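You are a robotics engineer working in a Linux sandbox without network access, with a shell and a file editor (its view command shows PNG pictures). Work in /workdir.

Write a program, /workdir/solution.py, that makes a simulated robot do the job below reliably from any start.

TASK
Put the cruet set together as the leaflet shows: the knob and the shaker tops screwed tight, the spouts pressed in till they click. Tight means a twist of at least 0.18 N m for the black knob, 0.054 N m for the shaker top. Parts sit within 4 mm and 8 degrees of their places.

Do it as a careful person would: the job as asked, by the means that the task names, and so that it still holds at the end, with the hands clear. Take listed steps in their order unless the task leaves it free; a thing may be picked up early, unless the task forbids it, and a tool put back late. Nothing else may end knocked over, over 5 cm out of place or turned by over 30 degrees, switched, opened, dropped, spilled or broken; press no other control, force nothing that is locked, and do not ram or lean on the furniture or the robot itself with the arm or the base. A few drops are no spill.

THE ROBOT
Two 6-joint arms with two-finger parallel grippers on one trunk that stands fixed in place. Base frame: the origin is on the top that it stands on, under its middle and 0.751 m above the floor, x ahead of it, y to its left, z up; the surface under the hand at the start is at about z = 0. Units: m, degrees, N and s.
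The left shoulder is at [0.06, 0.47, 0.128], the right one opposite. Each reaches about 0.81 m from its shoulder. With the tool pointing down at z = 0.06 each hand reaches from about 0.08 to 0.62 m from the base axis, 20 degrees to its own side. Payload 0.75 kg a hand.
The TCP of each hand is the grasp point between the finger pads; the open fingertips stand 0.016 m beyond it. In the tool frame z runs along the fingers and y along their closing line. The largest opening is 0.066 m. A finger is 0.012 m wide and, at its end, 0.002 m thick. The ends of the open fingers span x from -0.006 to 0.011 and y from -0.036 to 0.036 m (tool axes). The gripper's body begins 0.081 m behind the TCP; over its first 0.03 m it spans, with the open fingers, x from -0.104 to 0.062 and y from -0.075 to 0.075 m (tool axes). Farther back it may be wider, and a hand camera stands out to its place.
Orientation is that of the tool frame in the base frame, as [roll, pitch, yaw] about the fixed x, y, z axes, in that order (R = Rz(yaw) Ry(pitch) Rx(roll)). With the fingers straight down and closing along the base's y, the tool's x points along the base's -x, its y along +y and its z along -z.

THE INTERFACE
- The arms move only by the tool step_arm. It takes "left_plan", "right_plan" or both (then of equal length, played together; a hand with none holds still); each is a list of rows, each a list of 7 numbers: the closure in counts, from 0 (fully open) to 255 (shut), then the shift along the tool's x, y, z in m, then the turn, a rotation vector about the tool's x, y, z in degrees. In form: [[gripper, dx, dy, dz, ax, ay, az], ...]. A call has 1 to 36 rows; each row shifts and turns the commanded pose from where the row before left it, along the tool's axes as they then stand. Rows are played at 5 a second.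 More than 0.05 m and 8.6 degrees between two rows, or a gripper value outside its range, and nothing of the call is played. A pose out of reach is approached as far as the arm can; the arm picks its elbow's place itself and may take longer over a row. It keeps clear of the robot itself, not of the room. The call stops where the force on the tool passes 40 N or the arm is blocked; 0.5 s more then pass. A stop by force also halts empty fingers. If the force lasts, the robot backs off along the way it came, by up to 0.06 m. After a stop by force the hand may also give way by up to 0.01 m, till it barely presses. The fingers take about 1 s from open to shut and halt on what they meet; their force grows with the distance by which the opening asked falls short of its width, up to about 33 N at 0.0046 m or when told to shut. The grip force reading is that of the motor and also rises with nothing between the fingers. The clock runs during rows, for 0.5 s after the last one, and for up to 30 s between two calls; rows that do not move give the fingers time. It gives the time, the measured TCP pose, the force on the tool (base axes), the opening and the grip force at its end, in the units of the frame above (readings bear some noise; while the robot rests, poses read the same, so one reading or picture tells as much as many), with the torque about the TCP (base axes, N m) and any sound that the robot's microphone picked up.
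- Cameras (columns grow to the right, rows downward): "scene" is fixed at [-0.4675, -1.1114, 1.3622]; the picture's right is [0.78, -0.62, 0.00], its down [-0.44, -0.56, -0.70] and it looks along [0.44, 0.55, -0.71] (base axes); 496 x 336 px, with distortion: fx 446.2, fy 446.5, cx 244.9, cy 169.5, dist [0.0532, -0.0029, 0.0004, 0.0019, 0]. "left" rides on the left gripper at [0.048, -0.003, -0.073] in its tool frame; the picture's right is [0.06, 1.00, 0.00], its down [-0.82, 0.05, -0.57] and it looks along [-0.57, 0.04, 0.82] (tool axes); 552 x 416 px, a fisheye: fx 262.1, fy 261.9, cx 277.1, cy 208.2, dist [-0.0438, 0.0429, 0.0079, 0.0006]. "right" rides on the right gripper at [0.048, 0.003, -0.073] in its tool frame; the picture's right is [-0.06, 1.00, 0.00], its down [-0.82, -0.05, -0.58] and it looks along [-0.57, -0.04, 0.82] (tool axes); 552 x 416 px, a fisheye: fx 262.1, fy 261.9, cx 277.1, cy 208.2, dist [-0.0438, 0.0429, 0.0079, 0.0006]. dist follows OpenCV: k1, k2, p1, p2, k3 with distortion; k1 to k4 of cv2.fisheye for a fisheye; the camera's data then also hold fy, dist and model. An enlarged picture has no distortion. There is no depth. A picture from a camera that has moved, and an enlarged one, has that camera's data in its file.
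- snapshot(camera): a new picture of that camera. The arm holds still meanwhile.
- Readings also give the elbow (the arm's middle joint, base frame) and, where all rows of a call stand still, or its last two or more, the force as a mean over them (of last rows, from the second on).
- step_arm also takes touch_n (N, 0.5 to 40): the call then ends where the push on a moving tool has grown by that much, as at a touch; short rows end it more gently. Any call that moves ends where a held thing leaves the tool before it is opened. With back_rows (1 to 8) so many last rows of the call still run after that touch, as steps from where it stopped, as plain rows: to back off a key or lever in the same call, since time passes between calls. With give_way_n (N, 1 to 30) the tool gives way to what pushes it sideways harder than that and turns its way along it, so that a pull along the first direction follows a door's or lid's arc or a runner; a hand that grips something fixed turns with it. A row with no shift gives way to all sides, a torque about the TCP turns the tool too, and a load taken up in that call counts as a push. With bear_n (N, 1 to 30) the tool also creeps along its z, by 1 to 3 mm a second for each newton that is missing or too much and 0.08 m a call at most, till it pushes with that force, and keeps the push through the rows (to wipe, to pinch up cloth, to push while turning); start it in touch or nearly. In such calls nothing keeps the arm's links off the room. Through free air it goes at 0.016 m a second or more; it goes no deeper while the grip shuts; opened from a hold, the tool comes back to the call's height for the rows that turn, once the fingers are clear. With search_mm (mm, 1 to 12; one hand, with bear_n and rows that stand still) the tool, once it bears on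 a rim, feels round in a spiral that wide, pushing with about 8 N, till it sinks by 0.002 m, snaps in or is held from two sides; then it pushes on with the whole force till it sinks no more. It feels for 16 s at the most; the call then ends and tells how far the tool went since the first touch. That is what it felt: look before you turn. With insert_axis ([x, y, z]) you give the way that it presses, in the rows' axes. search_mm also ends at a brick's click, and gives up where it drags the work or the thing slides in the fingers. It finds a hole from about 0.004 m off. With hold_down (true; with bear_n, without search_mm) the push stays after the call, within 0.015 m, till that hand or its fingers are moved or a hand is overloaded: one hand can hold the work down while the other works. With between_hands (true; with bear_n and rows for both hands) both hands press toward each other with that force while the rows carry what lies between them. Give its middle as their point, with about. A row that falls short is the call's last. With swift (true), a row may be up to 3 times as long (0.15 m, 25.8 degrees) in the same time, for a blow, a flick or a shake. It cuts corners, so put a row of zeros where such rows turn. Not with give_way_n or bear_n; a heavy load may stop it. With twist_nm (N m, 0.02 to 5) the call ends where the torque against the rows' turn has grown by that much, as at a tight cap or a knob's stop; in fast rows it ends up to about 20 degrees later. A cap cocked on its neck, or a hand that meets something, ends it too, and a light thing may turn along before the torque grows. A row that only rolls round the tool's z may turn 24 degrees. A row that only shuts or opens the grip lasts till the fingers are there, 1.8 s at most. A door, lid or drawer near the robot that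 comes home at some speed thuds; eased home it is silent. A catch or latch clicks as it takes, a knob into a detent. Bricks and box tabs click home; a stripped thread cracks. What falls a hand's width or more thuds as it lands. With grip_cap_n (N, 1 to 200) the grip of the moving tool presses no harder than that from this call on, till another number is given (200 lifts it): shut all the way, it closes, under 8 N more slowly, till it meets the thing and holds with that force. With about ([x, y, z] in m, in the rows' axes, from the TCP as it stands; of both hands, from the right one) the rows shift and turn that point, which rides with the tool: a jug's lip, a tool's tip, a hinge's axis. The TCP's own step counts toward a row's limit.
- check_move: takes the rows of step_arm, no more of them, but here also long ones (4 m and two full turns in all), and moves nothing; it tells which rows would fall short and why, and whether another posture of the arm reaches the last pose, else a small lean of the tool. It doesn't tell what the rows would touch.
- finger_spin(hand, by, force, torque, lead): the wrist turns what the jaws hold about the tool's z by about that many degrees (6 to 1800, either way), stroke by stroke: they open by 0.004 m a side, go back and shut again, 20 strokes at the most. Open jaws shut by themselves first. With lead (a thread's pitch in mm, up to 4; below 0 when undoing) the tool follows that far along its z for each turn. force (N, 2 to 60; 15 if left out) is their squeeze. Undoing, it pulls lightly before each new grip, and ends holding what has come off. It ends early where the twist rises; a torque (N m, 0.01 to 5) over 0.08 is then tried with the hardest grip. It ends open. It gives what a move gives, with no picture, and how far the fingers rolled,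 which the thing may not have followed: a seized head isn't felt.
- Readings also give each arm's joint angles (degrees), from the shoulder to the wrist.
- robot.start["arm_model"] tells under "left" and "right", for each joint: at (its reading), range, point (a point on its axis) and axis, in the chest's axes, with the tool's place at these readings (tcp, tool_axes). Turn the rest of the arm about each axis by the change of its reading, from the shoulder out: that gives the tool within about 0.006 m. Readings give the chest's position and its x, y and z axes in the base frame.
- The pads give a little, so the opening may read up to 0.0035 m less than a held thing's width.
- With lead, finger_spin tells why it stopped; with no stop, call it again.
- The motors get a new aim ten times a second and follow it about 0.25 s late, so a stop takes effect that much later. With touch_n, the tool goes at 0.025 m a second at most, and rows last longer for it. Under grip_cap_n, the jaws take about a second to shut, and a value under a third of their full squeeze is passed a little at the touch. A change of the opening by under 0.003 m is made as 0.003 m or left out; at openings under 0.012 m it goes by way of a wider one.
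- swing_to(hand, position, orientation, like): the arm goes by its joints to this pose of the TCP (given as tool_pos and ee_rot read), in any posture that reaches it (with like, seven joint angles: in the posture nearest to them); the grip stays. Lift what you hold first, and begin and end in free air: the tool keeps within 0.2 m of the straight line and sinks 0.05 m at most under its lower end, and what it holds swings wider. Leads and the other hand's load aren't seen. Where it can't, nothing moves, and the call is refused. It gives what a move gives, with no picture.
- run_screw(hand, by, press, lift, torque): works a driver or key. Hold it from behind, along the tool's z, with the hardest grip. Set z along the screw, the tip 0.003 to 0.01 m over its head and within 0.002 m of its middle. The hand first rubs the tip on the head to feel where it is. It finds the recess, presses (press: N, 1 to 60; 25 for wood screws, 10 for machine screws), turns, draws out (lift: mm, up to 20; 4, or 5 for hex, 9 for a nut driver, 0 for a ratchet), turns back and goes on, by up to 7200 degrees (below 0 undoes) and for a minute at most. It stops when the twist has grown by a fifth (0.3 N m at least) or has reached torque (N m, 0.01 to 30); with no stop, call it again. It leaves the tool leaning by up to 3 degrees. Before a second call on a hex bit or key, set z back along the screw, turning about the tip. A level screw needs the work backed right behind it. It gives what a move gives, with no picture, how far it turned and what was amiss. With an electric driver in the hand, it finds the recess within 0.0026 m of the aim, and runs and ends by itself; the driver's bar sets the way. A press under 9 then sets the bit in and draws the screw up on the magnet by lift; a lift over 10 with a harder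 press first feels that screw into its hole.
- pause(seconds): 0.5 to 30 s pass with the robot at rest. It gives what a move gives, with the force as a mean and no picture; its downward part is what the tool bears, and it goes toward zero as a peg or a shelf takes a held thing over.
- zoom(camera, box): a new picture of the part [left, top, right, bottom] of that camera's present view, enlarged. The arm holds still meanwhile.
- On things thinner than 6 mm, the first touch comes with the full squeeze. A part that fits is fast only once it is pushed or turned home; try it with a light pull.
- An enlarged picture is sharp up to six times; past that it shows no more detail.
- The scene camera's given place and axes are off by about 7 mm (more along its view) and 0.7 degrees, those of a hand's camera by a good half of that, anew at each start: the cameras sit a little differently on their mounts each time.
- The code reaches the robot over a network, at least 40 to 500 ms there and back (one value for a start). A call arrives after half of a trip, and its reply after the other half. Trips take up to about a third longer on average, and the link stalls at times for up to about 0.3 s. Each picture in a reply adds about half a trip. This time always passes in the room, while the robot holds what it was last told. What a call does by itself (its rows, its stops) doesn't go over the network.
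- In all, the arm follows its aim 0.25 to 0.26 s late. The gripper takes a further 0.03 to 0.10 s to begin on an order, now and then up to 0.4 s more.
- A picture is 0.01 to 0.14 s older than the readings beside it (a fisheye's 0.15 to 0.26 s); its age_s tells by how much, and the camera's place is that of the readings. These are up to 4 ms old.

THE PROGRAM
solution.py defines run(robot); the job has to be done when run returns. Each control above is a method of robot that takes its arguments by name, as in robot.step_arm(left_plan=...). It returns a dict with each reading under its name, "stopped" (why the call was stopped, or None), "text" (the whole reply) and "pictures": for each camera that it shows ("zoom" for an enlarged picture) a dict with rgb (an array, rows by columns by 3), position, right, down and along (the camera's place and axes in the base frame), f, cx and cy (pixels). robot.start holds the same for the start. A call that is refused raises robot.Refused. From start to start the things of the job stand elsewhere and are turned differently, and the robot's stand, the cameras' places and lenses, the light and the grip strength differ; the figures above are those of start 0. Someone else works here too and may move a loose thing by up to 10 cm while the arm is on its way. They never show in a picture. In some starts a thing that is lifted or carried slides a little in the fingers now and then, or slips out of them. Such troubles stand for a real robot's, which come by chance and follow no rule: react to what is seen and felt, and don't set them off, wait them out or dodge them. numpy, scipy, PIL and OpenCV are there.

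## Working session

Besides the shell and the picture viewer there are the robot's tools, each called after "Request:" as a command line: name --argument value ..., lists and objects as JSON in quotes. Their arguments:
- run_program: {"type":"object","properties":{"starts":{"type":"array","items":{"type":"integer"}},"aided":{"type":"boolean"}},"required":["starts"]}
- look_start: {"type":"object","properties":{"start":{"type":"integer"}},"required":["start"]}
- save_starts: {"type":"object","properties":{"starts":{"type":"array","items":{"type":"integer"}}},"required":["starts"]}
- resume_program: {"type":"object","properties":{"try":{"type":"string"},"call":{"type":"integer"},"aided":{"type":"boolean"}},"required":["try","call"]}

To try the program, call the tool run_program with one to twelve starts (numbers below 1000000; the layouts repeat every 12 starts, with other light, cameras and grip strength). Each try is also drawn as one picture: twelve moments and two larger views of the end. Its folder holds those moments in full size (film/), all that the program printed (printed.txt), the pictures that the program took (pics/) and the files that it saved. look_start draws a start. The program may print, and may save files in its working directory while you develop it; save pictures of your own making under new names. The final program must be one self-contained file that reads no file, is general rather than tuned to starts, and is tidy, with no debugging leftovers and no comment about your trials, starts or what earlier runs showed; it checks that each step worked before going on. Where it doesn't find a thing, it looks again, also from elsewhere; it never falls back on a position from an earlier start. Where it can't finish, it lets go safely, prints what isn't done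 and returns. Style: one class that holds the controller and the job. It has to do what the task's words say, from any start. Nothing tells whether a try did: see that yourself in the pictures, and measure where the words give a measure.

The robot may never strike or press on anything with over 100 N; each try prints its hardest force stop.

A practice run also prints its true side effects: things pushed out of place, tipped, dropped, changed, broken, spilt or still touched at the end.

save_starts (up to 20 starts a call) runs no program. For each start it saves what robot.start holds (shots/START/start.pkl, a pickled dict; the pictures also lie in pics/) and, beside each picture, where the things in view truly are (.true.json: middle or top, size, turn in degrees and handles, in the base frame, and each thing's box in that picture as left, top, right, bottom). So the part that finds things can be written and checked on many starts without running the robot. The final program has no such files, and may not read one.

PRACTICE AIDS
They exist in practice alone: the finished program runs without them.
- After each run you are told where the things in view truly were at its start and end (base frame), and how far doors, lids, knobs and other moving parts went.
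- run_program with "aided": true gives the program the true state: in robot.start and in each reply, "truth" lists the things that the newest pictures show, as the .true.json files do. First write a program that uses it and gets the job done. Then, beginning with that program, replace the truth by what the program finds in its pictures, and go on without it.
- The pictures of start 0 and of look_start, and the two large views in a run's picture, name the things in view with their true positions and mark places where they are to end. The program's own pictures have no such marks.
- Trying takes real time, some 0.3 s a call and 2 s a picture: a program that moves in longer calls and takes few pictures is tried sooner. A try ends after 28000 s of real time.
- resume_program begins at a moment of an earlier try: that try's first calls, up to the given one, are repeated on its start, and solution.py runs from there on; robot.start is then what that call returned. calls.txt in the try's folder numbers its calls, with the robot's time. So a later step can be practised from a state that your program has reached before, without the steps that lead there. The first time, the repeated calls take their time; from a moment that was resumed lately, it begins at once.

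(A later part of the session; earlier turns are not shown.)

```bash
cd /workdir && cat src/c_where.py src/d_survey.py src/e_grasp.py
```

```text
    # ------------------------------------------------------------------ finding things

    def measure_light(self, views):
        for arm in self.arms:
            tones = np.vstack([self.tones(view.rgb[::4, ::4]).reshape(-1, 3) for view in views if view.arm is arm])
            arm.light = np.median(tones[tones[:, 0] > np.percentile(tones[:, 0], 80)], 0)

    def best_views(self, views, centre, solids, count, radius=0.015):
        """The nearest pictures that show a place, from different sides if possible."""
        points = centre + radius * np.vstack([heading(np.arange(5) * 0.4 * np.pi), UP])
        worth = np.array([self.unblocked(view, points, solids).mean() ** 2 / norm(centre - view.centre) for view in views])
        sights, chosen = unit([view.centre - centre for view in views]), []
        while len(chosen) < count and worth.max() > 0.2:
            best = worth.argmax()
            chosen.append(views[best])
            worth *= 1 - 0.5 * np.exp(-(angle_between(sights, sights[best]) / (25 * DEG)) ** 2)
            worth[best] = 0
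        return chosen

    def tint_share(self, thing, views, solids):
        """How well the pictures show a shape's colours on its surface, and other colours round it."""
        shape, sums = thing.shape, np.full((2, 2), [0.0, 1e-9])
        points, normals = thing.position + shape.skin[:, :3] @ thing.frame.T, shape.skin[:, 3:6] @ thing.frame.T
        for view in views:
            facing = dot(unit(view.centre - points), normals)
            shown = facing > 0.25
            shown[shown] = self.unblocked(view, points[shown], solids)
            if shown.any():
                around = heading(np.arange(12) * np.pi / 6) @ frame_along(middle_of(thing) - view.centre).T
                girth = ((points - middle_of(thing)) @ around.T).max(0)[:, None] + 0.007
                both = np.vstack([points[shown], middle_of(thing) + around * girth])
                tones = self.tones(self.sample(view.rgb, project(view, both)[None])[0])
                match = np.array([self.tint_match(view, tones, tint) for tint in shape.tints])
                area = (facing * shape.skin[:, 6])[shown]
                sums[0] += np.choose(shape.skin[shown, 7].astype(int), match[:, :-12]) @ area, area.sum()
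                sums[1] += match[-1, -12:].mean(), 1
        inside, outside = sums[:, 0] / sums[:, 1]
        return max(inside - 0.6 * outside * (shape.turned and shape.tints[-1] != "metal"), 0)

    def table_grid(self, views):
        """A grid over the table, with the colour that each picture shows at each point."""
        points = np.stack(np.meshgrid(np.arange(0.04, 0.56, GRID_STEP), np.arange(-0.58, 0.58, GRID_STEP),
                                      GRID_LEVELS, indexing="ij"), -1)
        seen = []
        for view in views:
            coarse = points[1::3, 1::3, 1:2]
            clear = self.unblocked(view, coarse.reshape(-1, 3), ROBOT_SOLIDS[1:]).reshape(coarse.shape[:3])
            clear = np.pad(np.kron(clear, np.ones((3, 3, 1), np.float32)), ((0, 2), (0, 2), (0, 0)))
            weight = ndimage.minimum_filter(clear, (3, 3, 1))[:len(points), :points.shape[1]]
            weight = np.float32(weight / norm(points - view.centre) ** 2 * (norm(points - view.centre) < 0.6))
            pixels = project(view, points).reshape(len(points), -1, 2)
            seen.append((view, weight, self.sample(view.rgb, pixels).reshape(points.shape)[weight > 0]))
        return Record(points=points, seen=seen, votes={})

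    def tint_votes(self, grid, tint):
        """For each grid point, how much the pictures agree that it has a colour."""
        if tint not in grid.votes:
            total, weights = np.zeros((2,) + grid.points.shape[:3], np.float32)
            for view, weight, colours in grid.seen:
                total[weight > 0] += weight[weight > 0] * self.tint_match(view, self.tones(colours), tint)
                weights += weight
            grid.votes[tint] = total / (weights + 12)
        return grid.votes[tint]

    def find_boards(self, grid):
        """The two boards show as light rectangles on the dark table."""
        light = np.minimum(self.tint_votes(grid, "board")[..., 0], 0.5) - 0.3
        marks = np.arange(-40, 41) * GRID_STEP
        cells = np.stack(np.meshgrid(marks, marks, [0.005], indexing="ij"), -1)[:, :, 0]
        frames = turn_about(2, np.arange(0, 180, 1.5) * DEG)
        for name in BOARDS:
            shape = SHAPES[name]
            masks = [np.clip(0.5 - solid_distance(shape.solids[0], cells @ frame) / GRID_STEP, 0, 1) for frame in frames]
            scores = np.array([cv2.filter2D(light, -1, mask, borderType=cv2.BORDER_CONSTANT) for mask in masks])
            k, *cell = np.unravel_index(scores.argmax(), scores.shape)
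            centre = grid.points[tuple(cell)][0] * [1, 1, 0]
            views = self.best_views([entry[0] for entry in grid.seen], centre + 0.01 * UP, ROBOT_SOLIDS, 7, 0.1)
            fit = max((self.refine(Record(shape=shape, position=centre, frame=frames[k] @ turn_about(2, half)), views,
                                   ROBOT_SOLIDS, 0.004, LEVEL) for half in (0, np.pi)), key=lambda fit: fit.support)
            fit.name, self.things[name] = name, fit
            light[norm(grid.points[:, :, 0] - centre) < shape.reach] = -0.3

    def proposals(self, shape, grid):
        """Places at which a patch of a shape's colour and size shows from all sides, the best first."""
        size = shape.solids[:, 15:].max() if shape.turned else shape.reach * 0.6
        blur = np.array([size, size, 0]) / GRID_STEP
        free = distance_to(np.vstack([ROBOT_SOLIDS[1:]] + self.fixtures), grid.points * [1, 1, 0.5], 0.02) > 0.015
        votes = self.tint_votes(grid, shape.tints[-1]) * (free | shape.turned)
        score = ndimage.gaussian_filter(votes, 0.5 * blur) - 0.8 * shape.turned * ndimage.gaussian_filter(votes, 1.7 * blur)
        if shape.turned:
            free &= distance_to(self.scenery(BOARDS), grid.points, 0.004) > 0.002
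            choices = [(shape.skin[:, 2].mean(), shape.middle[2]), (size, size)]
        else:
            choices = [(shape.skin[0, 2], shape.middle[2])]
        seen_at, middles = np.array(choices).T + 0.005
        levels = abs(GRID_LEVELS[:, None] - seen_at).argmin(0)
        score, points = (score * free)[:, :, levels], grid.points[:, :, levels, :2]
        while score.max() > 0.04:
            best = np.unravel_index(score.argmax(), score.shape)
            yield np.r_[points[best], middles[best[2]]]
            score[norm(points - points[best]) < max(size, 0.014)] = 0

    def fit_near(self, shape, centre, views, solids, frames, span):
        """The best fit of a shape that rests near a point; its merit tells how sure the pictures make it."""
        views = self.best_views(views, centre, solids, 5 if shape.turned else 7, 0.5 * shape.reach)
        if not views:
            return None
        columns = centre * [1, 1, 0] + shape.reach * heading(np.arange(8) * np.pi / 4)[:, None] + np.arange(0.001, 0.03, 0.002)[:, None] * UP
        ground = (distance_to(solids, columns, 0.001) < 0).sum(1) * 0.002
        fits = [self.refine(guess, views, solids, 1.1 * shape.spacing, LOOSE if shape.turned else LEVEL)
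                for guess in self.search(shape, centre, views, frames, span, solids, (ground.min(), ground.max()))]
        for fit in fits:
            fit.tint = self.tint_share(fit, views, solids)
            fit.gap = distance_to(solids, fit.position + shape.edges[:, :3] @ fit.frame.T, 0.02).min() * shape.turned
            fit.merit = fit.support * np.sqrt(fit.tint * min(1.0, fit.sightings / min(2.5, 0.7 * len(views)))) / (1 + (fit.gap / 0.007) ** 2)
        return max(fits, key=lambda fit: fit.merit)

    @staticmethod
    def overlap(thing, solids):
        """How deep a thing reaches into solids."""
        balls = thing.shape.balls
        return (balls[:, 3] - distance_to(solids, thing.position + balls[:, :3] @ thing.frame.T, 0.02)).max()

    def find_things(self, names, grid, tries=6):
        """Look for things anywhere in the pictures of a grid; the surest fits take their places first."""
        views, candidates = [entry[0] for entry in grid.seen], []
        for name in names:
            self.things.pop(name, None)
        for shape in {shape_of(name).name: shape_of(name) for name in names}.values():
            wanted, solids, found = sum(shape_of(name) is shape for name in names), self.scenery(), []
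            frames = LOOSE_ATTITUDES if shape.turned else turn_about(2, np.arange(0, 360, 4) * DEG)
            for place in itertools.islice(self.proposals(shape, grid), tries + 2 * wanted):
                if any(fit.merit > SURE and norm(middle_of(fit) - place) < shape.reach for fit in found):
                    continue
                fit = self.fit_near(shape, place, views, solids, frames, max(0.011, 0.4 * shape.reach))
                found += [fit] if fit else []
                if sum(fit.merit > SURE for fit in found) >= wanted + (shape.name in ("spout", "top")):
                    break
            candidates += found
        for fit in sorted(candidates, key=lambda fit: -fit.merit):
            name = next((name for name in names if shape_of(name) is fit.shape and name not in self.things), None)
            if name and fit.merit > DOUBTFUL and self.overlap(fit, self.scenery()) < 0.007:
                fit.name, self.things[name] = name, fit
        return [name for name in names if name not in self.things]

    def find_leaflet(self, marks):
        """A solid for the leaning leaflet and the room behind it, from the landmarks on its face."""
        marks = marks[(marks[:, 2] > 0.02) & (marks[:, 0] > 0.42) & (norm(marks[:, :2]) < 0.9)]
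        frames = turn_about(2, np.arange(-45, 46) * DEG) @ turn_about(1, LEAFLET_LEAN)
        depths = marks @ frames[:, :, 0].T
        level = abs(depths[:, None] - depths) < 0.003
        if len(marks) == 0 or level.sum(1).max() < 8:
            return UNSEEN[2:]
        mark, k = np.unravel_index(level.sum(1).argmax(), depths.shape)
        face = marks[level[mark, :, k]] @ frames[k] / MM
        depth = np.median(face[:, 0])
        foot = depth * np.tan(LEAFLET_LEAN)
        solid = box((depth - 2, min(face[:, 1].max() - 430, face[:, 1].min()), foot),
                    (depth + 200, max(face[:, 1].min() + 430, face[:, 1].max()), foot + 315))
        return placed_solids([solid], np.zeros(3), frames[k])

    def survey(self):
        """Photograph the table from all round and calibrate both arms on the pictures."""
        self.fixtures = [UNSEEN]
        for arm in self.arms:
            start = self.joints(arm)
            self.follow(arm, self.joint_path(arm, [start, self.shifted(arm, start, 0.06 * UP)], 0.03))
            self.lose_anchor(arm)
        self.travel(self.arms[1], self.rest_posture(self.arms[1]), 0.035)
        for arm in self.arms:
            for *position, yaw, lean in SURVEY[arm.name]:
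                self.travel(arm, inverse(arm, np.array(position), tool_frame(yaw * DEG, lean * DEG))[0], 0.035)
                self.views.append(self.snapshot(arm))
            self.travel(arm, self.rest_posture(arm), 0.035)
        return self.calibrate(self.views)

    # ------------------------------------------------------------------ planning grasps

    def seat_of(self, name):
        """Where a part belongs, by what is known of its carrier now."""
        step = STEPS[name]
        carrier, frame = self.things[step.carrier], self.things["stand"].frame
        mouth = carrier.position + carrier.frame @ (step.place + step.depth * UP)
        return Record(position=mouth - step.depth * frame[:, 2], frame=frame, depth=step.depth, carrier=carrier)

    def ease(self, arm, positions, frames, openings, shifts, solids):
        """How well a hand can take poses and make the shifts from them: 1 at best, -inf where it cannot."""
        poses = positions + shifts
        q, slack = inverse(arm, poses, np.broadcast_to(frames, poses.shape + (3,)))
        slack = np.where((np.ptp(q, axis=0).max(-1) < 80 * DEG) & (frames[..., 2, 2] < 0.05), slack.min(0), -1)
        gap, openings = np.full(slack.shape, -1.0), np.broadcast_to(openings, slack.shape)
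        for opening in np.unique(openings):
            tried = (slack > DEG) & (openings == opening)
            gap[tried] = 0.008
            for postures in q:
                if tried.any():
                    gap[tried] = np.minimum(gap[tried], self.clearance(arm, postures[tried], hand_balls(opening), solids, 0.008))
                    tried &= gap > 1.5 * MM
        return np.where(gap > 1.5 * MM, 1 - (1 - gap / 0.008) ** 2 - 0.5 * np.exp(-abs(slack) / (8 * DEG)), -np.inf)

    def work_solids(self, name):
        """What a hand has to keep clear of while it handles a thing; it may come a little closer to the ground."""
        solids = self.scenery([name])
        solids[(solids[:, 2] < 0.006) & (solids[:, 12] > 0.1), 2] -= MM
        return solids

    def ease_at(self, arm, thing, goal, rise, grasps, yaws, play):
        """The ease of each grasp, turned by each yaw round the thing's axis, with the thing at a goal."""
        spins = goal.frame @ turn_about(2, yaws)
        positions = goal.position + np.einsum("yij,gj->gyi", spins, [grasp.position for grasp in grasps])
        frames = spins @ np.array([grasp.frame for grasp in grasps])[:, None]
        back = -frames[..., 2] * np.array([grasp.retreat for grasp in grasps])[:, None, None]
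        shifts = np.array([0 * back, back / 2, back, 0 * back + rise / 2 * UP, 0 * back + rise * UP])
        openings = np.minimum([[grasp.width + 2 * play] for grasp in grasps], FULL_OPENING)
        return self.ease(arm, positions, frames, openings, shifts, self.work_solids(thing.name)), positions, frames

    def rank_grasps(self, arm, thing, goal=None, rise=0.0, take=True):
        """Grasps with which an arm can take a thing where it is, or lower it to a goal, or both; the best first."""
        grasps, yaws = grasp_options(thing.shape), np.arange(24) * 15 * DEG
        merit = np.zeros((len(grasps), len(yaws)))
        if take:
            merit, _, frames = self.ease_at(arm, thing, thing, 0.025, grasps, yaws, PICK_PLAY)
            merit -= 3 * abs(frames[..., 2, 1])
            possible = np.flatnonzero(np.isfinite(merit).any(1))
            grasps, merit = [grasps[k] for k in possible], merit[possible]
        if goal and grasps:
            there = self.ease_at(arm, thing, goal, rise, grasps, yaws, RELEASE_PLAY)[0]
            merit += there.max(1, keepdims=True) if thing.shape.turned else there
        for grasp, row in zip(grasps, merit):
            liking = min(grasp.touch / 0.012, 1) - (grasp.lean / 100) ** 2 - 6 * abs(grasp.height - thing.shape.middle[2])
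            grasp.arm, grasp.merit = arm, row.max() + liking
        ranked = [spun(grasp, yaws[row.argmax()]) for grasp, row in zip(grasps, merit) if np.isfinite(grasp.merit)]
        return sorted(ranked, key=lambda grasp: -grasp.merit)

    @staticmethod
    def present_grasp(arm):
        """The grasp as the held thing really sits in it."""
        return Record(**{**vars(arm.grasp), "position": -arm.held.position @ arm.held.frame, "frame": arm.held.frame.T})

    def plan_handover(self, thing, first, seconds):
        """A grasp for the other hand that fits beside the first one, and a pose in the air for passing the thing; or None."""
        giver, pairs = swept_balls(first, RELEASE_PLAY), []
        for second in seconds:
            taker, yaws = swept_balls(second, PICK_PLAY), np.arange(12) * 30 * DEG + np.arctan2(*first.frame[1::-1, 1])
            gaps = [(cdist(giver[:, :3], taker[:, :3] @ spin.T) - giver[:, 3:] - taker[:, 3]).min()
                    for spin in turn_about(2, yaws - np.arctan2(*second.frame[1::-1, 1]))]
            pairs += [(second.merit + 100 * min(gap, 0.012), spun(second, yaw - np.arctan2(*second.frame[1::-1, 1])))
                      for gap, yaw in zip(gaps, yaws) if gap > 0.005]
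        places = self.random.uniform((0.17, -0.2, 0.14), (0.42, 0.2, 0.33), (3000, 3))
        frames, solids = Rotation.random(3000, random_state=self.random).as_matrix(), self.scenery([thing.name])
        for _, second in sorted(pairs, key=lambda pair: -pair[0])[:12]:
            postures, merit = [], -2 * places[:, 2]
            for grasp in (first, second):
                tools = frames @ grasp.frame
                back = np.array([0, grasp.retreat + STANDOFF])[:, None, None] * tools[:, :, 2]
                q, slack = inverse(grasp.arm, places + frames @ grasp.position - back, np.array([tools] * 2))
                merit = merit + np.where(slack.min(0) > 6 * DEG, np.minimum(slack.min(0), 25 * DEG), -np.inf)
                postures.append(q)
            for k in np.argsort(-merit)[:min(np.isfinite(merit).sum(), 30)]:
                links = [self.arm_solids(grasp.arm, q[0, k])[len(HAND_SOLIDS):] for grasp, q in zip((first, second), postures)]
                if all(self.clearance(grasp.arm, q[:, k], hand_balls(FULL_OPENING), np.vstack([solids, other])).min() > 0.025
                       for grasp, q, other in zip((first, second), postures, links[::-1])):
                    return Record(grasp=second, posture=postures[0][0, k])
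        return None

    def plan_release(self, arm, goal, rise):
        """The attitude in which the held thing can best be lowered to a goal."""
        held, grasp = arm.held, self.present_grasp(arm)
        yaws = np.arange(72 if held.thing.shape.turned else 1) * 5 * DEG
        ease, positions, frames = (part[0] for part in self.ease_at(arm, held.thing, goal, rise, [grasp], yaws, RELEASE_PLAY))
        ease -= 0.08 * norm(inverse(arm, positions, frames)[0] - self.joints(arm))
        if not np.isfinite(ease.max()):
            raise Setback("the %s cannot be put in place as it is held" % held.thing.name)
        return goal.frame @ turn_about(2, yaws[ease.argmax()])
```

```bash
cd /workdir && cat src/f_handle.py src/g_screw.py
```

```text
    # ------------------------------------------------------------------ looking closely

    def nearer_arm(self, point):
        free = [arm for arm in self.arms if not arm.held]
        return min(free, key=lambda arm: norm(point - arm.shoulder))

    def close_views(self, centre, radius, solids, count=2):
        """Enlarged pictures of a place from different sides."""
        arm, views = self.nearer_arm(centre), []
        points = centre + 0.5 * min(radius, 0.03) * np.vstack([heading(np.arange(5) * 0.4 * np.pi), UP])

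        def worth(sights):
            taken = sum(dot(unit(sights[:, :2]), unit((view.centre - centre)[:2])) ** 2 for view in views)
            return -6 * (sights[:, 2] - 0.6) ** 2 - 1.5 * taken

        while len(views) < count and self.go_and_see(arm, points, worth, solids, 0.12 + radius):
            views.append(self.zoom(arm, centre, radius))
        return views

    def set_on_ground(self, thing):
        """Make a thing's pose agree with its resting on what lies under it."""
        if thing.frame[2, 2] > np.cos(4 * DEG):
            self.shift_thing(thing, np.zeros(3), turn_onto(thing.frame[:, 2], UP), middle_of(thing))
        if thing.shape.turned:
            gap = distance_to(self.scenery([thing.name]), thing.position + thing.shape.hull @ thing.frame.T, 0.02).min()
            thing.position = thing.position - UP * gap * (abs(gap) < 0.004)

    @staticmethod
    def shift_thing(thing, shift, rotation, pivot):
        thing.position, thing.frame = pivot + shift + rotation @ (thing.position - pivot), rotation @ thing.frame

    def inspect(self, thing):
        """Look at a loose thing from two sides and note exactly how it lies."""
        shape, solids = thing.shape, self.scenery([thing.name])
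        views = self.close_views(middle_of(thing), shape.reach + 0.012, solids)
        frames = LOOSE_ATTITUDES if shape.turned else turn_about(2, np.arange(-12, 13, 2) * DEG) @ thing.frame
        fit = self.fit_near(shape, middle_of(thing), views, solids, frames, 0.011)
        if fit is None or fit.merit < CLOSE_MERIT:
            raise Setback("the %s is not where it was" % thing.name)
        thing.position, thing.frame = fit.position, fit.frame
        if shape.name in ("stem", "collar") and thing.frame[2, 2] < 0:
            self.shift_thing(thing, np.zeros(3), turn(np.pi * thing.frame[:, 0]), middle_of(thing))
        if shape.turned:
            thing.frame = frame_along(thing.frame[:, 2])
        self.set_on_ground(thing)

    # ------------------------------------------------------------------ picking up and setting down

    def steer(self, arm, position, frame, tolerance, step=0.008, point=np.zeros(3)):
        """Move straight to a pose in free air, and correct until a point of the tool is where it should be."""
        for _ in range(4):
            self.move_straight(arm, position, frame, step)
            origin, attitude = self.pose(arm)
            if norm((origin + attitude @ point - position - frame @ point) * [1, 1, 0.6]) < tolerance:
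                return

    @staticmethod
    def grasp_pose(thing, grasp, back=0.0):
        frame = thing.frame @ grasp.frame
        return thing.position + thing.frame @ grasp.position - back * frame[:, 2], frame

    def look_again(self, arm, thing, prior, span):
        """Correct a thing's pose by one enlarged picture from the hand that is at it."""
        view = self.zoom(arm, middle_of(thing), thing.shape.reach + 0.01)
        view.slack = scatter(0.35)
        seen = self.refine(thing, [view], self.scenery([thing.name]), 1.5 * MM, prior, span)
        if seen.support < 0.3:
            raise Setback("the %s is not where it was" % thing.name)
        thing.position, thing.frame = seen.position, seen.frame

    def reach_for(self, thing, grasp, back, prior):
        """Bring the open fingers round a thing, from some way back."""
        arm = grasp.arm
        self.travel(arm, inverse(arm, *self.grasp_pose(thing, grasp, back))[0])
        self.set_opening(arm, grasp.width + 2 * PICK_PLAY)
        self.look_again(arm, thing, prior, 0.007)
        self.steer(arm, *self.grasp_pose(thing, grasp, 0.7 * grasp.retreat), 1.5 * MM)
        self.steer(arm, *self.grasp_pose(thing, grasp), 1.6 * MM)

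    def grip(self, thing, grasp, force):
        """Shut the fingers; that centres the thing between them."""
        arm = grasp.arm
        self.set_opening(arm, 0, grip_cap_n=force)
        if not -4.5 * MM < arm.opening - grasp.width < 2.5 * MM or arm.opening < 2 * MM:
            raise Setback("the %s was not gripped properly" % thing.name)
        position, frame = self.pose(arm)
        contact, across = thing.position + grasp.height * thing.frame[:, 2], frame[:, 1]
        axis = thing.frame[:, 2] - across * (thing.frame[:, 2] @ across)
        self.shift_thing(thing, across * ((position - contact) @ across), turn_onto(thing.frame[:, 2], axis), contact)
        arm.grasp = grasp
        self.hold(arm, thing, thing)

    def pick(self, thing, grasp):
        arm = grasp.arm
        self.reach_for(thing, grasp, grasp.retreat, belief((2.5, 2.5, 1), 0.7))
        self.grip(thing, grasp, GRIP_FORCE if thing.shape.turned else HARD_GRIP)
        self.move_straight(arm, self.pose(arm)[0] + 0.025 * UP, step=0.008)
        self.check_grip(arm)

    def hand_over(self, giver, seconds):
        """Pass the held thing to the other hand, which takes it with one of the given grasps."""
        thing = giver.held.thing
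        plan = self.plan_handover(thing, self.present_grasp(giver), seconds)
        if plan is None:
            raise Setback("the %s cannot be passed to the other hand" % thing.name)
        self.travel(giver, plan.posture, step=0.026)
        self.check_grip(giver)
        self.reach_for(thing, plan.grasp, plan.grasp.retreat + STANDOFF, belief(2.5, 0.7))
        self.grip(thing, plan.grasp, GRIP_FORCE)
        self.release(giver, STANDOFF)
        self.travel(giver, self.rest_posture(giver))
        self.check_grip(giver.other)

    def fetch(self, thing, goal, rise):
        """Get a thing into a hand that can lower it to a goal, by way of the other hand if need be; returns that arm."""
        direct = sorted((grasp for arm in self.arms for grasp in self.rank_grasps(arm, thing, goal, rise)[:1]),
                        key=lambda grasp: -grasp.merit)
        if thing.shape.turned and not (direct and direct[0].merit > 0.6):
            for giver in sorted(self.arms, key=lambda arm: norm(thing.position - arm.shoulder)):
                seconds = self.rank_grasps(giver.other, thing, goal, rise, take=False)[:24]
                for first in self.rank_grasps(giver, thing)[:8]:
                    if self.plan_handover(thing, first, seconds):
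                        self.pick(thing, first)
                        self.hand_over(giver, seconds)
                        return giver.other
        if not direct:
            raise Setback("no way to grip the %s" % thing.name)
        self.pick(thing, direct[0])
        return direct[0].arm

    def check_grip(self, arm):
        """See whether the held thing is still in the fingers, and how it sits there."""
        thing = arm.held.thing
        if arm.opening < arm.grasp.width - 5 * MM:
            raise Setback("the %s has slipped out of the fingers" % thing.name)
        self.look_again(arm, thing, belief((1.2, 0.6, 1.2), (0.6, 1.2, 0.6), self.pose(arm)[1]), 0.004)
        self.hold(arm, thing, thing)

    @staticmethod
    def tool_for(arm, position, frame):
        """The TCP pose that puts the held thing at a pose."""
        attitude = frame @ arm.held.frame.T
        return position - attitude @ arm.held.position, attitude

    def release(self, arm, standoff=0.0):
        """Let go, and back the fingers away from the thing."""
        arm.held = None
        self.set_opening(arm, arm.grasp.width + 2 * RELEASE_PLAY)
        position, frame = self.pose(arm)
        self.move_straight(arm, position - (arm.grasp.retreat + standoff) * frame[:, 2], frame, 0.008)

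    def level_route(self, arm, goal):
        """A way to a posture on which the held thing only turns about the vertical, or None."""
        start = self.joints(arm)
        (origin, attitude), (position, frame) = forward(arm, start), forward(arm, goal)
        change = frame @ attitude.T
        yaw, share = np.arctan2(change[1, 0] - change[0, 1], change[0, 0] + change[1, 1]), np.linspace(0, 1, 16)
        tilts = turn(share[:, None] * turn_vector(turn_about(2, -yaw) @ change))
        balls, solids = self.moving_balls(arm), self.obstacles(arm)
        needed = min(self.clearance(arm, np.array([start, goal]), balls, solids).min() - MM, 0.015)
        for up, way in itertools.product((0, 0.02, 0.04, 0.07, 0.11), (yaw, yaw - np.sign(yaw) * 2 * np.pi)):
            points = origin + share[:, None] * (position - origin)
            points[:, 2] = points[:, 2].max() + up
            corners, slack = inverse(arm, points, turn_about(2, share * way) @ tilts @ attitude)
            corners = [start, *corners, goal]
            if slack.min() > -3 * DEG and abs(np.diff(corners, axis=0)).max() < 70 * DEG and \
                    self.clearance(arm, self.joint_path(arm, corners, 0.012), balls, solids).min() > needed:
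                return corners
        return None

    def carry(self, arm, position, frame):
        """Bring the held thing to a pose, the last part of the way from above."""
        tool, attitude = self.tool_for(arm, position, frame)
        above, slack = inverse(arm, tool + np.array([[0.018], [0.009], [0]]) * UP, np.array([attitude] * 3))
        goal = above[np.argmax(slack > 0)]
        corners = None if arm.held.thing.shape.turned else self.level_route(arm, goal)
        if corners:
            self.drive(arm, corners, 0.018)
        else:
            self.travel(arm, goal, 0.02, 0.026)
        self.check_grip(arm)
        self.move_straight(arm, *self.tool_for(arm, position, frame), 0.008)

    def set_down(self, arm, goal):
        thing = arm.held.thing
        frame = self.plan_release(arm, goal, 0.02)
        self.carry(arm, goal.position + 0.012 * UP, frame)
        self.move_straight(arm, *self.tool_for(arm, goal.position - MM * UP, frame), 0.003, free=False)
        self.release(arm)
        thing.position, thing.frame = np.r_[thing.position[:2], goal.position[2]], turn_onto(thing.frame[:, 2], frame[:, 2]) @ thing.frame

    # ------------------------------------------------------------------ putting parts in place

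    def register(self, views, thing):
        """Correct pictures from one camera pose so that a thing lies in them where it is believed to be."""
        views[0].slack = scatter(2.2)
        fit = self.refine(thing, views[:1], self.scenery([thing.name]), 1.2 * MM, belief(0.01, 0.01))
        if fit.support < 0.3 or fit.tally[0, 1] < 8:
            return []
        for view in views:
            view.centre, view.slack = view.centre - fit.shifts[0][0], fit.shifts[0][1] + scatter(0.1)
        return views

    def sight_in(self, arm, seat):
        """Measure where the held part hangs against its seat, from two sides."""
        part, views = arm.held.thing, []
        mouth = seat.position + seat.depth * seat.frame[:, 2]
        if part.name == "rack":
            mouth = mouth + RACK_PLATE * UP
        points = np.vstack([mouth + 0.012 * heading(np.arange(6) * np.pi / 3) + height * UP for height in (-0.004, 0.022)])
        solids = self.scenery([part.name, seat.carrier.name])

        def worth(sights):
            taken = sum(dot(unit(sights[:, :2]), unit((view.centre - mouth)[:2])) ** 2 for view in views)
            return -6 * (sights[:, 2] - (0.3 if part.shape.turned else 0.0)) ** 2 - 3 * taken

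        for camera in [arm] * part.shape.turned + [arm.other] * 3:
            if camera is not arm and not self.go_and_see(camera, points, worth, solids, 0.2):
                break
            pictures = [self.zoom(camera, mouth + 0.005 * UP, 0.036)]
            if part.shape.reach > 0.03 and camera is not arm:
                pictures.append(self.zoom(camera, middle_of(part), part.shape.reach + 0.008))
            views += self.register(pictures, seat.carrier)
            if views:
                fit = self.refine(part, views, self.scenery([part.name]), 1.2 * MM, belief(3, 1.2), 0.006)
                lever = np.hstack([np.eye(3), skew(middle_of(fit) - mouth)])[:2]
                if fit.support > 0.35 and np.linalg.eigvalsh(lever @ fit.spread @ lever.T).max() < (0.65 * MM) ** 2 and camera is not arm:
                    self.shift_thing(part, np.zeros(3), fit.frame @ part.frame.T, self.pose(arm)[0])
                    self.hold(arm, part, part)
                    seat.position = seat.position + part.position - fit.position
                    return
        raise Setback("the %s cannot be seen over its place" % part.name)

    def line_up(self, arm, name):
        """Bring the held part exactly over its seat; returns the seat, turned as the part is."""
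        seat = self.seat_of(name)
        seat.frame = self.plan_release(arm, seat, seat.depth + HOVER)
        rise = seat.depth + (HOVER if arm.held.thing.shape.turned else 3 * HOVER)
        self.carry(arm, seat.position + rise * UP, seat.frame)
        self.sight_in(arm, seat)
        self.steer(arm, *self.tool_for(arm, seat.position + (seat.depth + 0.004) * UP, seat.frame), MM, point=arm.held.position)
        return seat

    def height_over(self, arm, seat):
        return (arm.held.thing.position - seat.position) @ seat.frame[:, 2]

    def lower(self, arm, seat, height, step):
        """Lower the held part to a height over its seat; returns by how much it falls short."""
        self.move_straight(arm, *self.tool_for(arm, seat.position + height * seat.frame[:, 2], seat.frame), step, free=False)
        return self.height_over(arm, seat) - height

    def circle(self, arm, seat, height, radius):
        """Rub the held part once round a small circle while aiming at a height over its seat."""
        position, frame = self.tool_for(arm, seat.position + height * seat.frame[:, 2], seat.frame)
        around = heading(self.random.uniform(0, 2 * np.pi) + np.arange(10) * np.pi / 4) * radius
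        self.follow(arm, inverse(arm, np.vstack([position + around, position]), np.array([frame] * 11))[0], free=False)
        return self.height_over(arm, seat) - height

    def feed(self, arm, seat, goal):
        """Lower the held part to a height over its seat in short steps, and rub it round where it catches."""
        part = arm.held.thing
        while (height := self.height_over(arm, seat)) > goal + 2 * MM:
            stride = 0.009 if height > seat.depth - 0.02 else 0.014
            caught = self.lower(arm, seat, max(height - stride, goal - 2.5 * MM), 0.004) > 2.2 * MM
            height, radii = self.height_over(arm, seat), iter((1.0, 1.6, 2.2, 2.8, 3.4, 4.0))
            while caught and height > goal + 2 * MM:
                radius = next(radii, None)
                if radius is None:
                    raise Setback("the %s does not go into its place" % part.name)
                self.circle(arm, seat, height - 4.5 * MM, radius * MM)
                caught = self.height_over(arm, seat) > max(height - 2.2 * MM, goal + 2 * MM)
            if height < seat.depth - 2 * MM:
                offset = part.position - seat.position
                seat.position += 0.5 * (offset - seat.frame[:, 2] * (offset @ seat.frame[:, 2]))

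    def locate_set(self):
        """Measure again where the stand is, with all that is on it."""
        base = self.things["rack" if "rack" in self.fitted else "stand"]
        position, frame = base.position, base.frame
        self.inspect(base)
        for name in self.fitted:
            if name != base.name:
                self.shift_thing(self.things[name], base.position - position, base.frame @ frame.T, position)

    def press_in(self, arm, seat):
        """Push the held spout down into its bottle until it clicks."""
        for push in range(6, 40, 3):
            place = seat.position + self.height_over(arm, seat) * UP
            self.follow(arm, [inverse(arm, *self.tool_for(arm, place, seat.frame))[0]] * 2, free=False, push=push)
            clicked = "snap" in str(self.reply.get("heard"))
            if clicked or self.reply[arm.name + "_ft_force"][2] > 33:
                break
        self.follow(arm, [self.joints(arm)] * 8, free=False)
        if not clicked:
            raise Setback("the %s did not click" % arm.held.thing.name)

    # ------------------------------------------------------------------ screwing

    def stroke_room(self, part, grasp):
        """For clockwise yaws in steps of 5 degrees: how far a grasp can go on turning a part from there."""
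        yaws = -np.arange(72) * 5 * DEG
        close = Record(**{**vars(grasp), "retreat": 0.002})
        ease, positions, frames = (row[0] for row in self.ease_at(grasp.arm, part, part, 0, [close], yaws, RELEASE_PLAY))
        q = inverse(grasp.arm, positions, frames)[0]
        good = (np.minimum(ease, np.roll(ease, -1)) > 0.3) & (abs(np.roll(q, -1, 0) - q).max(1) < 25 * DEG)
        return yaws, np.array([np.argmin(np.r_[np.roll(good, -k), False]) for k in range(72)]) * 5 * DEG

    def plan_strokes(self, part):
        """The grasp, at the start of its stroke, that turns a part farthest."""
        plans = []
        for arm, grasp in itertools.product(self.arms, grasp_options(part.shape)):
            if grasp.lean in THREADS[part.shape.name].leans and grasp.touch >= 0.009 and grasp.height > 0.006:
                grasp.arm = arm
                yaws, room = self.stroke_room(part, grasp)
                entry = self.ease_at(arm, part, part, 0, [grasp], yaws, PICK_PLAY)[0][0]
                grasp.stroke = room.max()
                grasp.entry = np.argmax(np.where(np.isfinite(entry), room, -1))
                grasp.merit = min(room[grasp.entry], 300 * DEG) + 40 * min(grasp.touch, 0.012)
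                plans.append(spun(grasp, yaws[grasp.entry]) if np.isfinite(entry.max()) else None)
                if plans[-1]:
                    plans[-1].stroke = room[grasp.entry]
        best = max(filter(None, plans), key=lambda grasp: grasp.merit, default=None)
        if best is None or best.stroke < 40 * DEG:
            raise Setback("no room to turn the %s" % part.name)
        return best

    def orbit(self, arm, axis, angle, **options):
        """Swing the hand round an upright axis through a point, clockwise for a negative angle."""
        count = int(abs(angle) / (8 * DEG)) + 1
        spins = turn_about(2, angle * np.arange(1, count + 1) / count)
        arm.aim = [(axis + spin @ (arm.aim[0] - axis), spin @ arm.aim[1]) for spin in spins]
        path = inverse(arm, *map(np.array, zip(*arm.aim)))[0]
        arm.aim = arm.aim[-1]
        self.follow(arm, path, **options)

    def twist(self, arm):
        """The torque with which the wrist turns the tool clockwise."""
        return -np.dot(self.reply[arm.name + "_ft_torque"], self.pose(arm)[1][:, 2])

    def tighten(self, arm, axis, stroke, push):
        """Turn in short steps while pressing down, so that what is below cannot turn along; returns the angle and whether it is tight."""
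        thread, twists, turned = THREADS[arm.held.thing.shape.name], [0.0], 0.0
        self.follow(arm, [inverse(arm, *arm.aim)[0]] * int(push / PUSH_RATE), free=False, push=push)
        while turned < stroke - 4 * DEG and np.sum(twists[-thread.readings:]) < thread.readings * thread.twist:
            step = min((22 if twists[-1] < 0.08 else 10) * DEG, stroke - turned)
            self.orbit(arm, axis, -step, free=False, push=push)
            twists.append(self.twist(arm))
            turned += step
        return turned, np.sum(twists[-thread.readings:]) >= thread.readings * thread.twist

    def screw_tight(self, part, turned):
        """Turn a part that sits on its thread stroke by stroke until it is tight."""
        thread, push = THREADS[part.shape.name], 12
        part.frame = np.eye(3)
        grasp = self.plan_strokes(part)
        arm = grasp.arm
        self.reach_for(part, grasp, grasp.retreat, belief(2, 0.2))
        while True:
            self.grip(part, grasp, HARD_GRIP)
            axis, arm.aim = part.position, self.pose(arm)
            angle, tight = np.clip(thread.free_turn - turned, 0, grasp.stroke), False
            if angle:
                self.orbit(arm, axis, -angle, free=False, push=3)
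            if angle < grasp.stroke - 15 * DEG:
                more, tight = self.tighten(arm, axis, grasp.stroke - angle, push)
                angle += more
            turned += angle
            self.follow(arm, [inverse(arm, *arm.aim)[0]] * 3, free=False)
            if tight or turned > thread.free_turn + 1300 * DEG:
                break
            push = min(push + 3 * (turned > thread.free_turn + 450 * DEG), 21)
            arm.held, part.frame = None, np.eye(3)
            part.position = np.r_[axis[:2], part.position[2]]
            self.set_opening(arm, grasp.width + 2 * RELEASE_PLAY)
            self.orbit(arm, axis, angle)
            self.look_again(arm, part, belief(1.5, 0.1), 0.004)
            self.steer(arm, *self.grasp_pose(part, grasp), 1.5 * MM)
        self.release(arm)
        if not tight:
            raise Setback("the %s does not get tight" % part.name)

    def start_thread(self, arm, seat):
        """Set the held part on its thread and give it a first turn; returns the angle."""
        part = arm.held.thing
        start = THREADS[part.shape.name].start
        self.feed(arm, seat, start)
        self.circle(arm, seat, start - 2.5 * MM, MM)
        axis, arm.aim = part.position, self.pose(arm)
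        upright = Record(name=part.name, shape=part.shape, position=axis, frame=seat.frame)
        angle = max(self.stroke_room(upright, self.present_grasp(arm))[1][0] - 5 * DEG, 0)
        if angle:
            self.orbit(arm, axis, -angle, free=False, push=3)
            self.follow(arm, [inverse(arm, *arm.aim)[0]], free=False)
        self.release(arm)
        return angle
```

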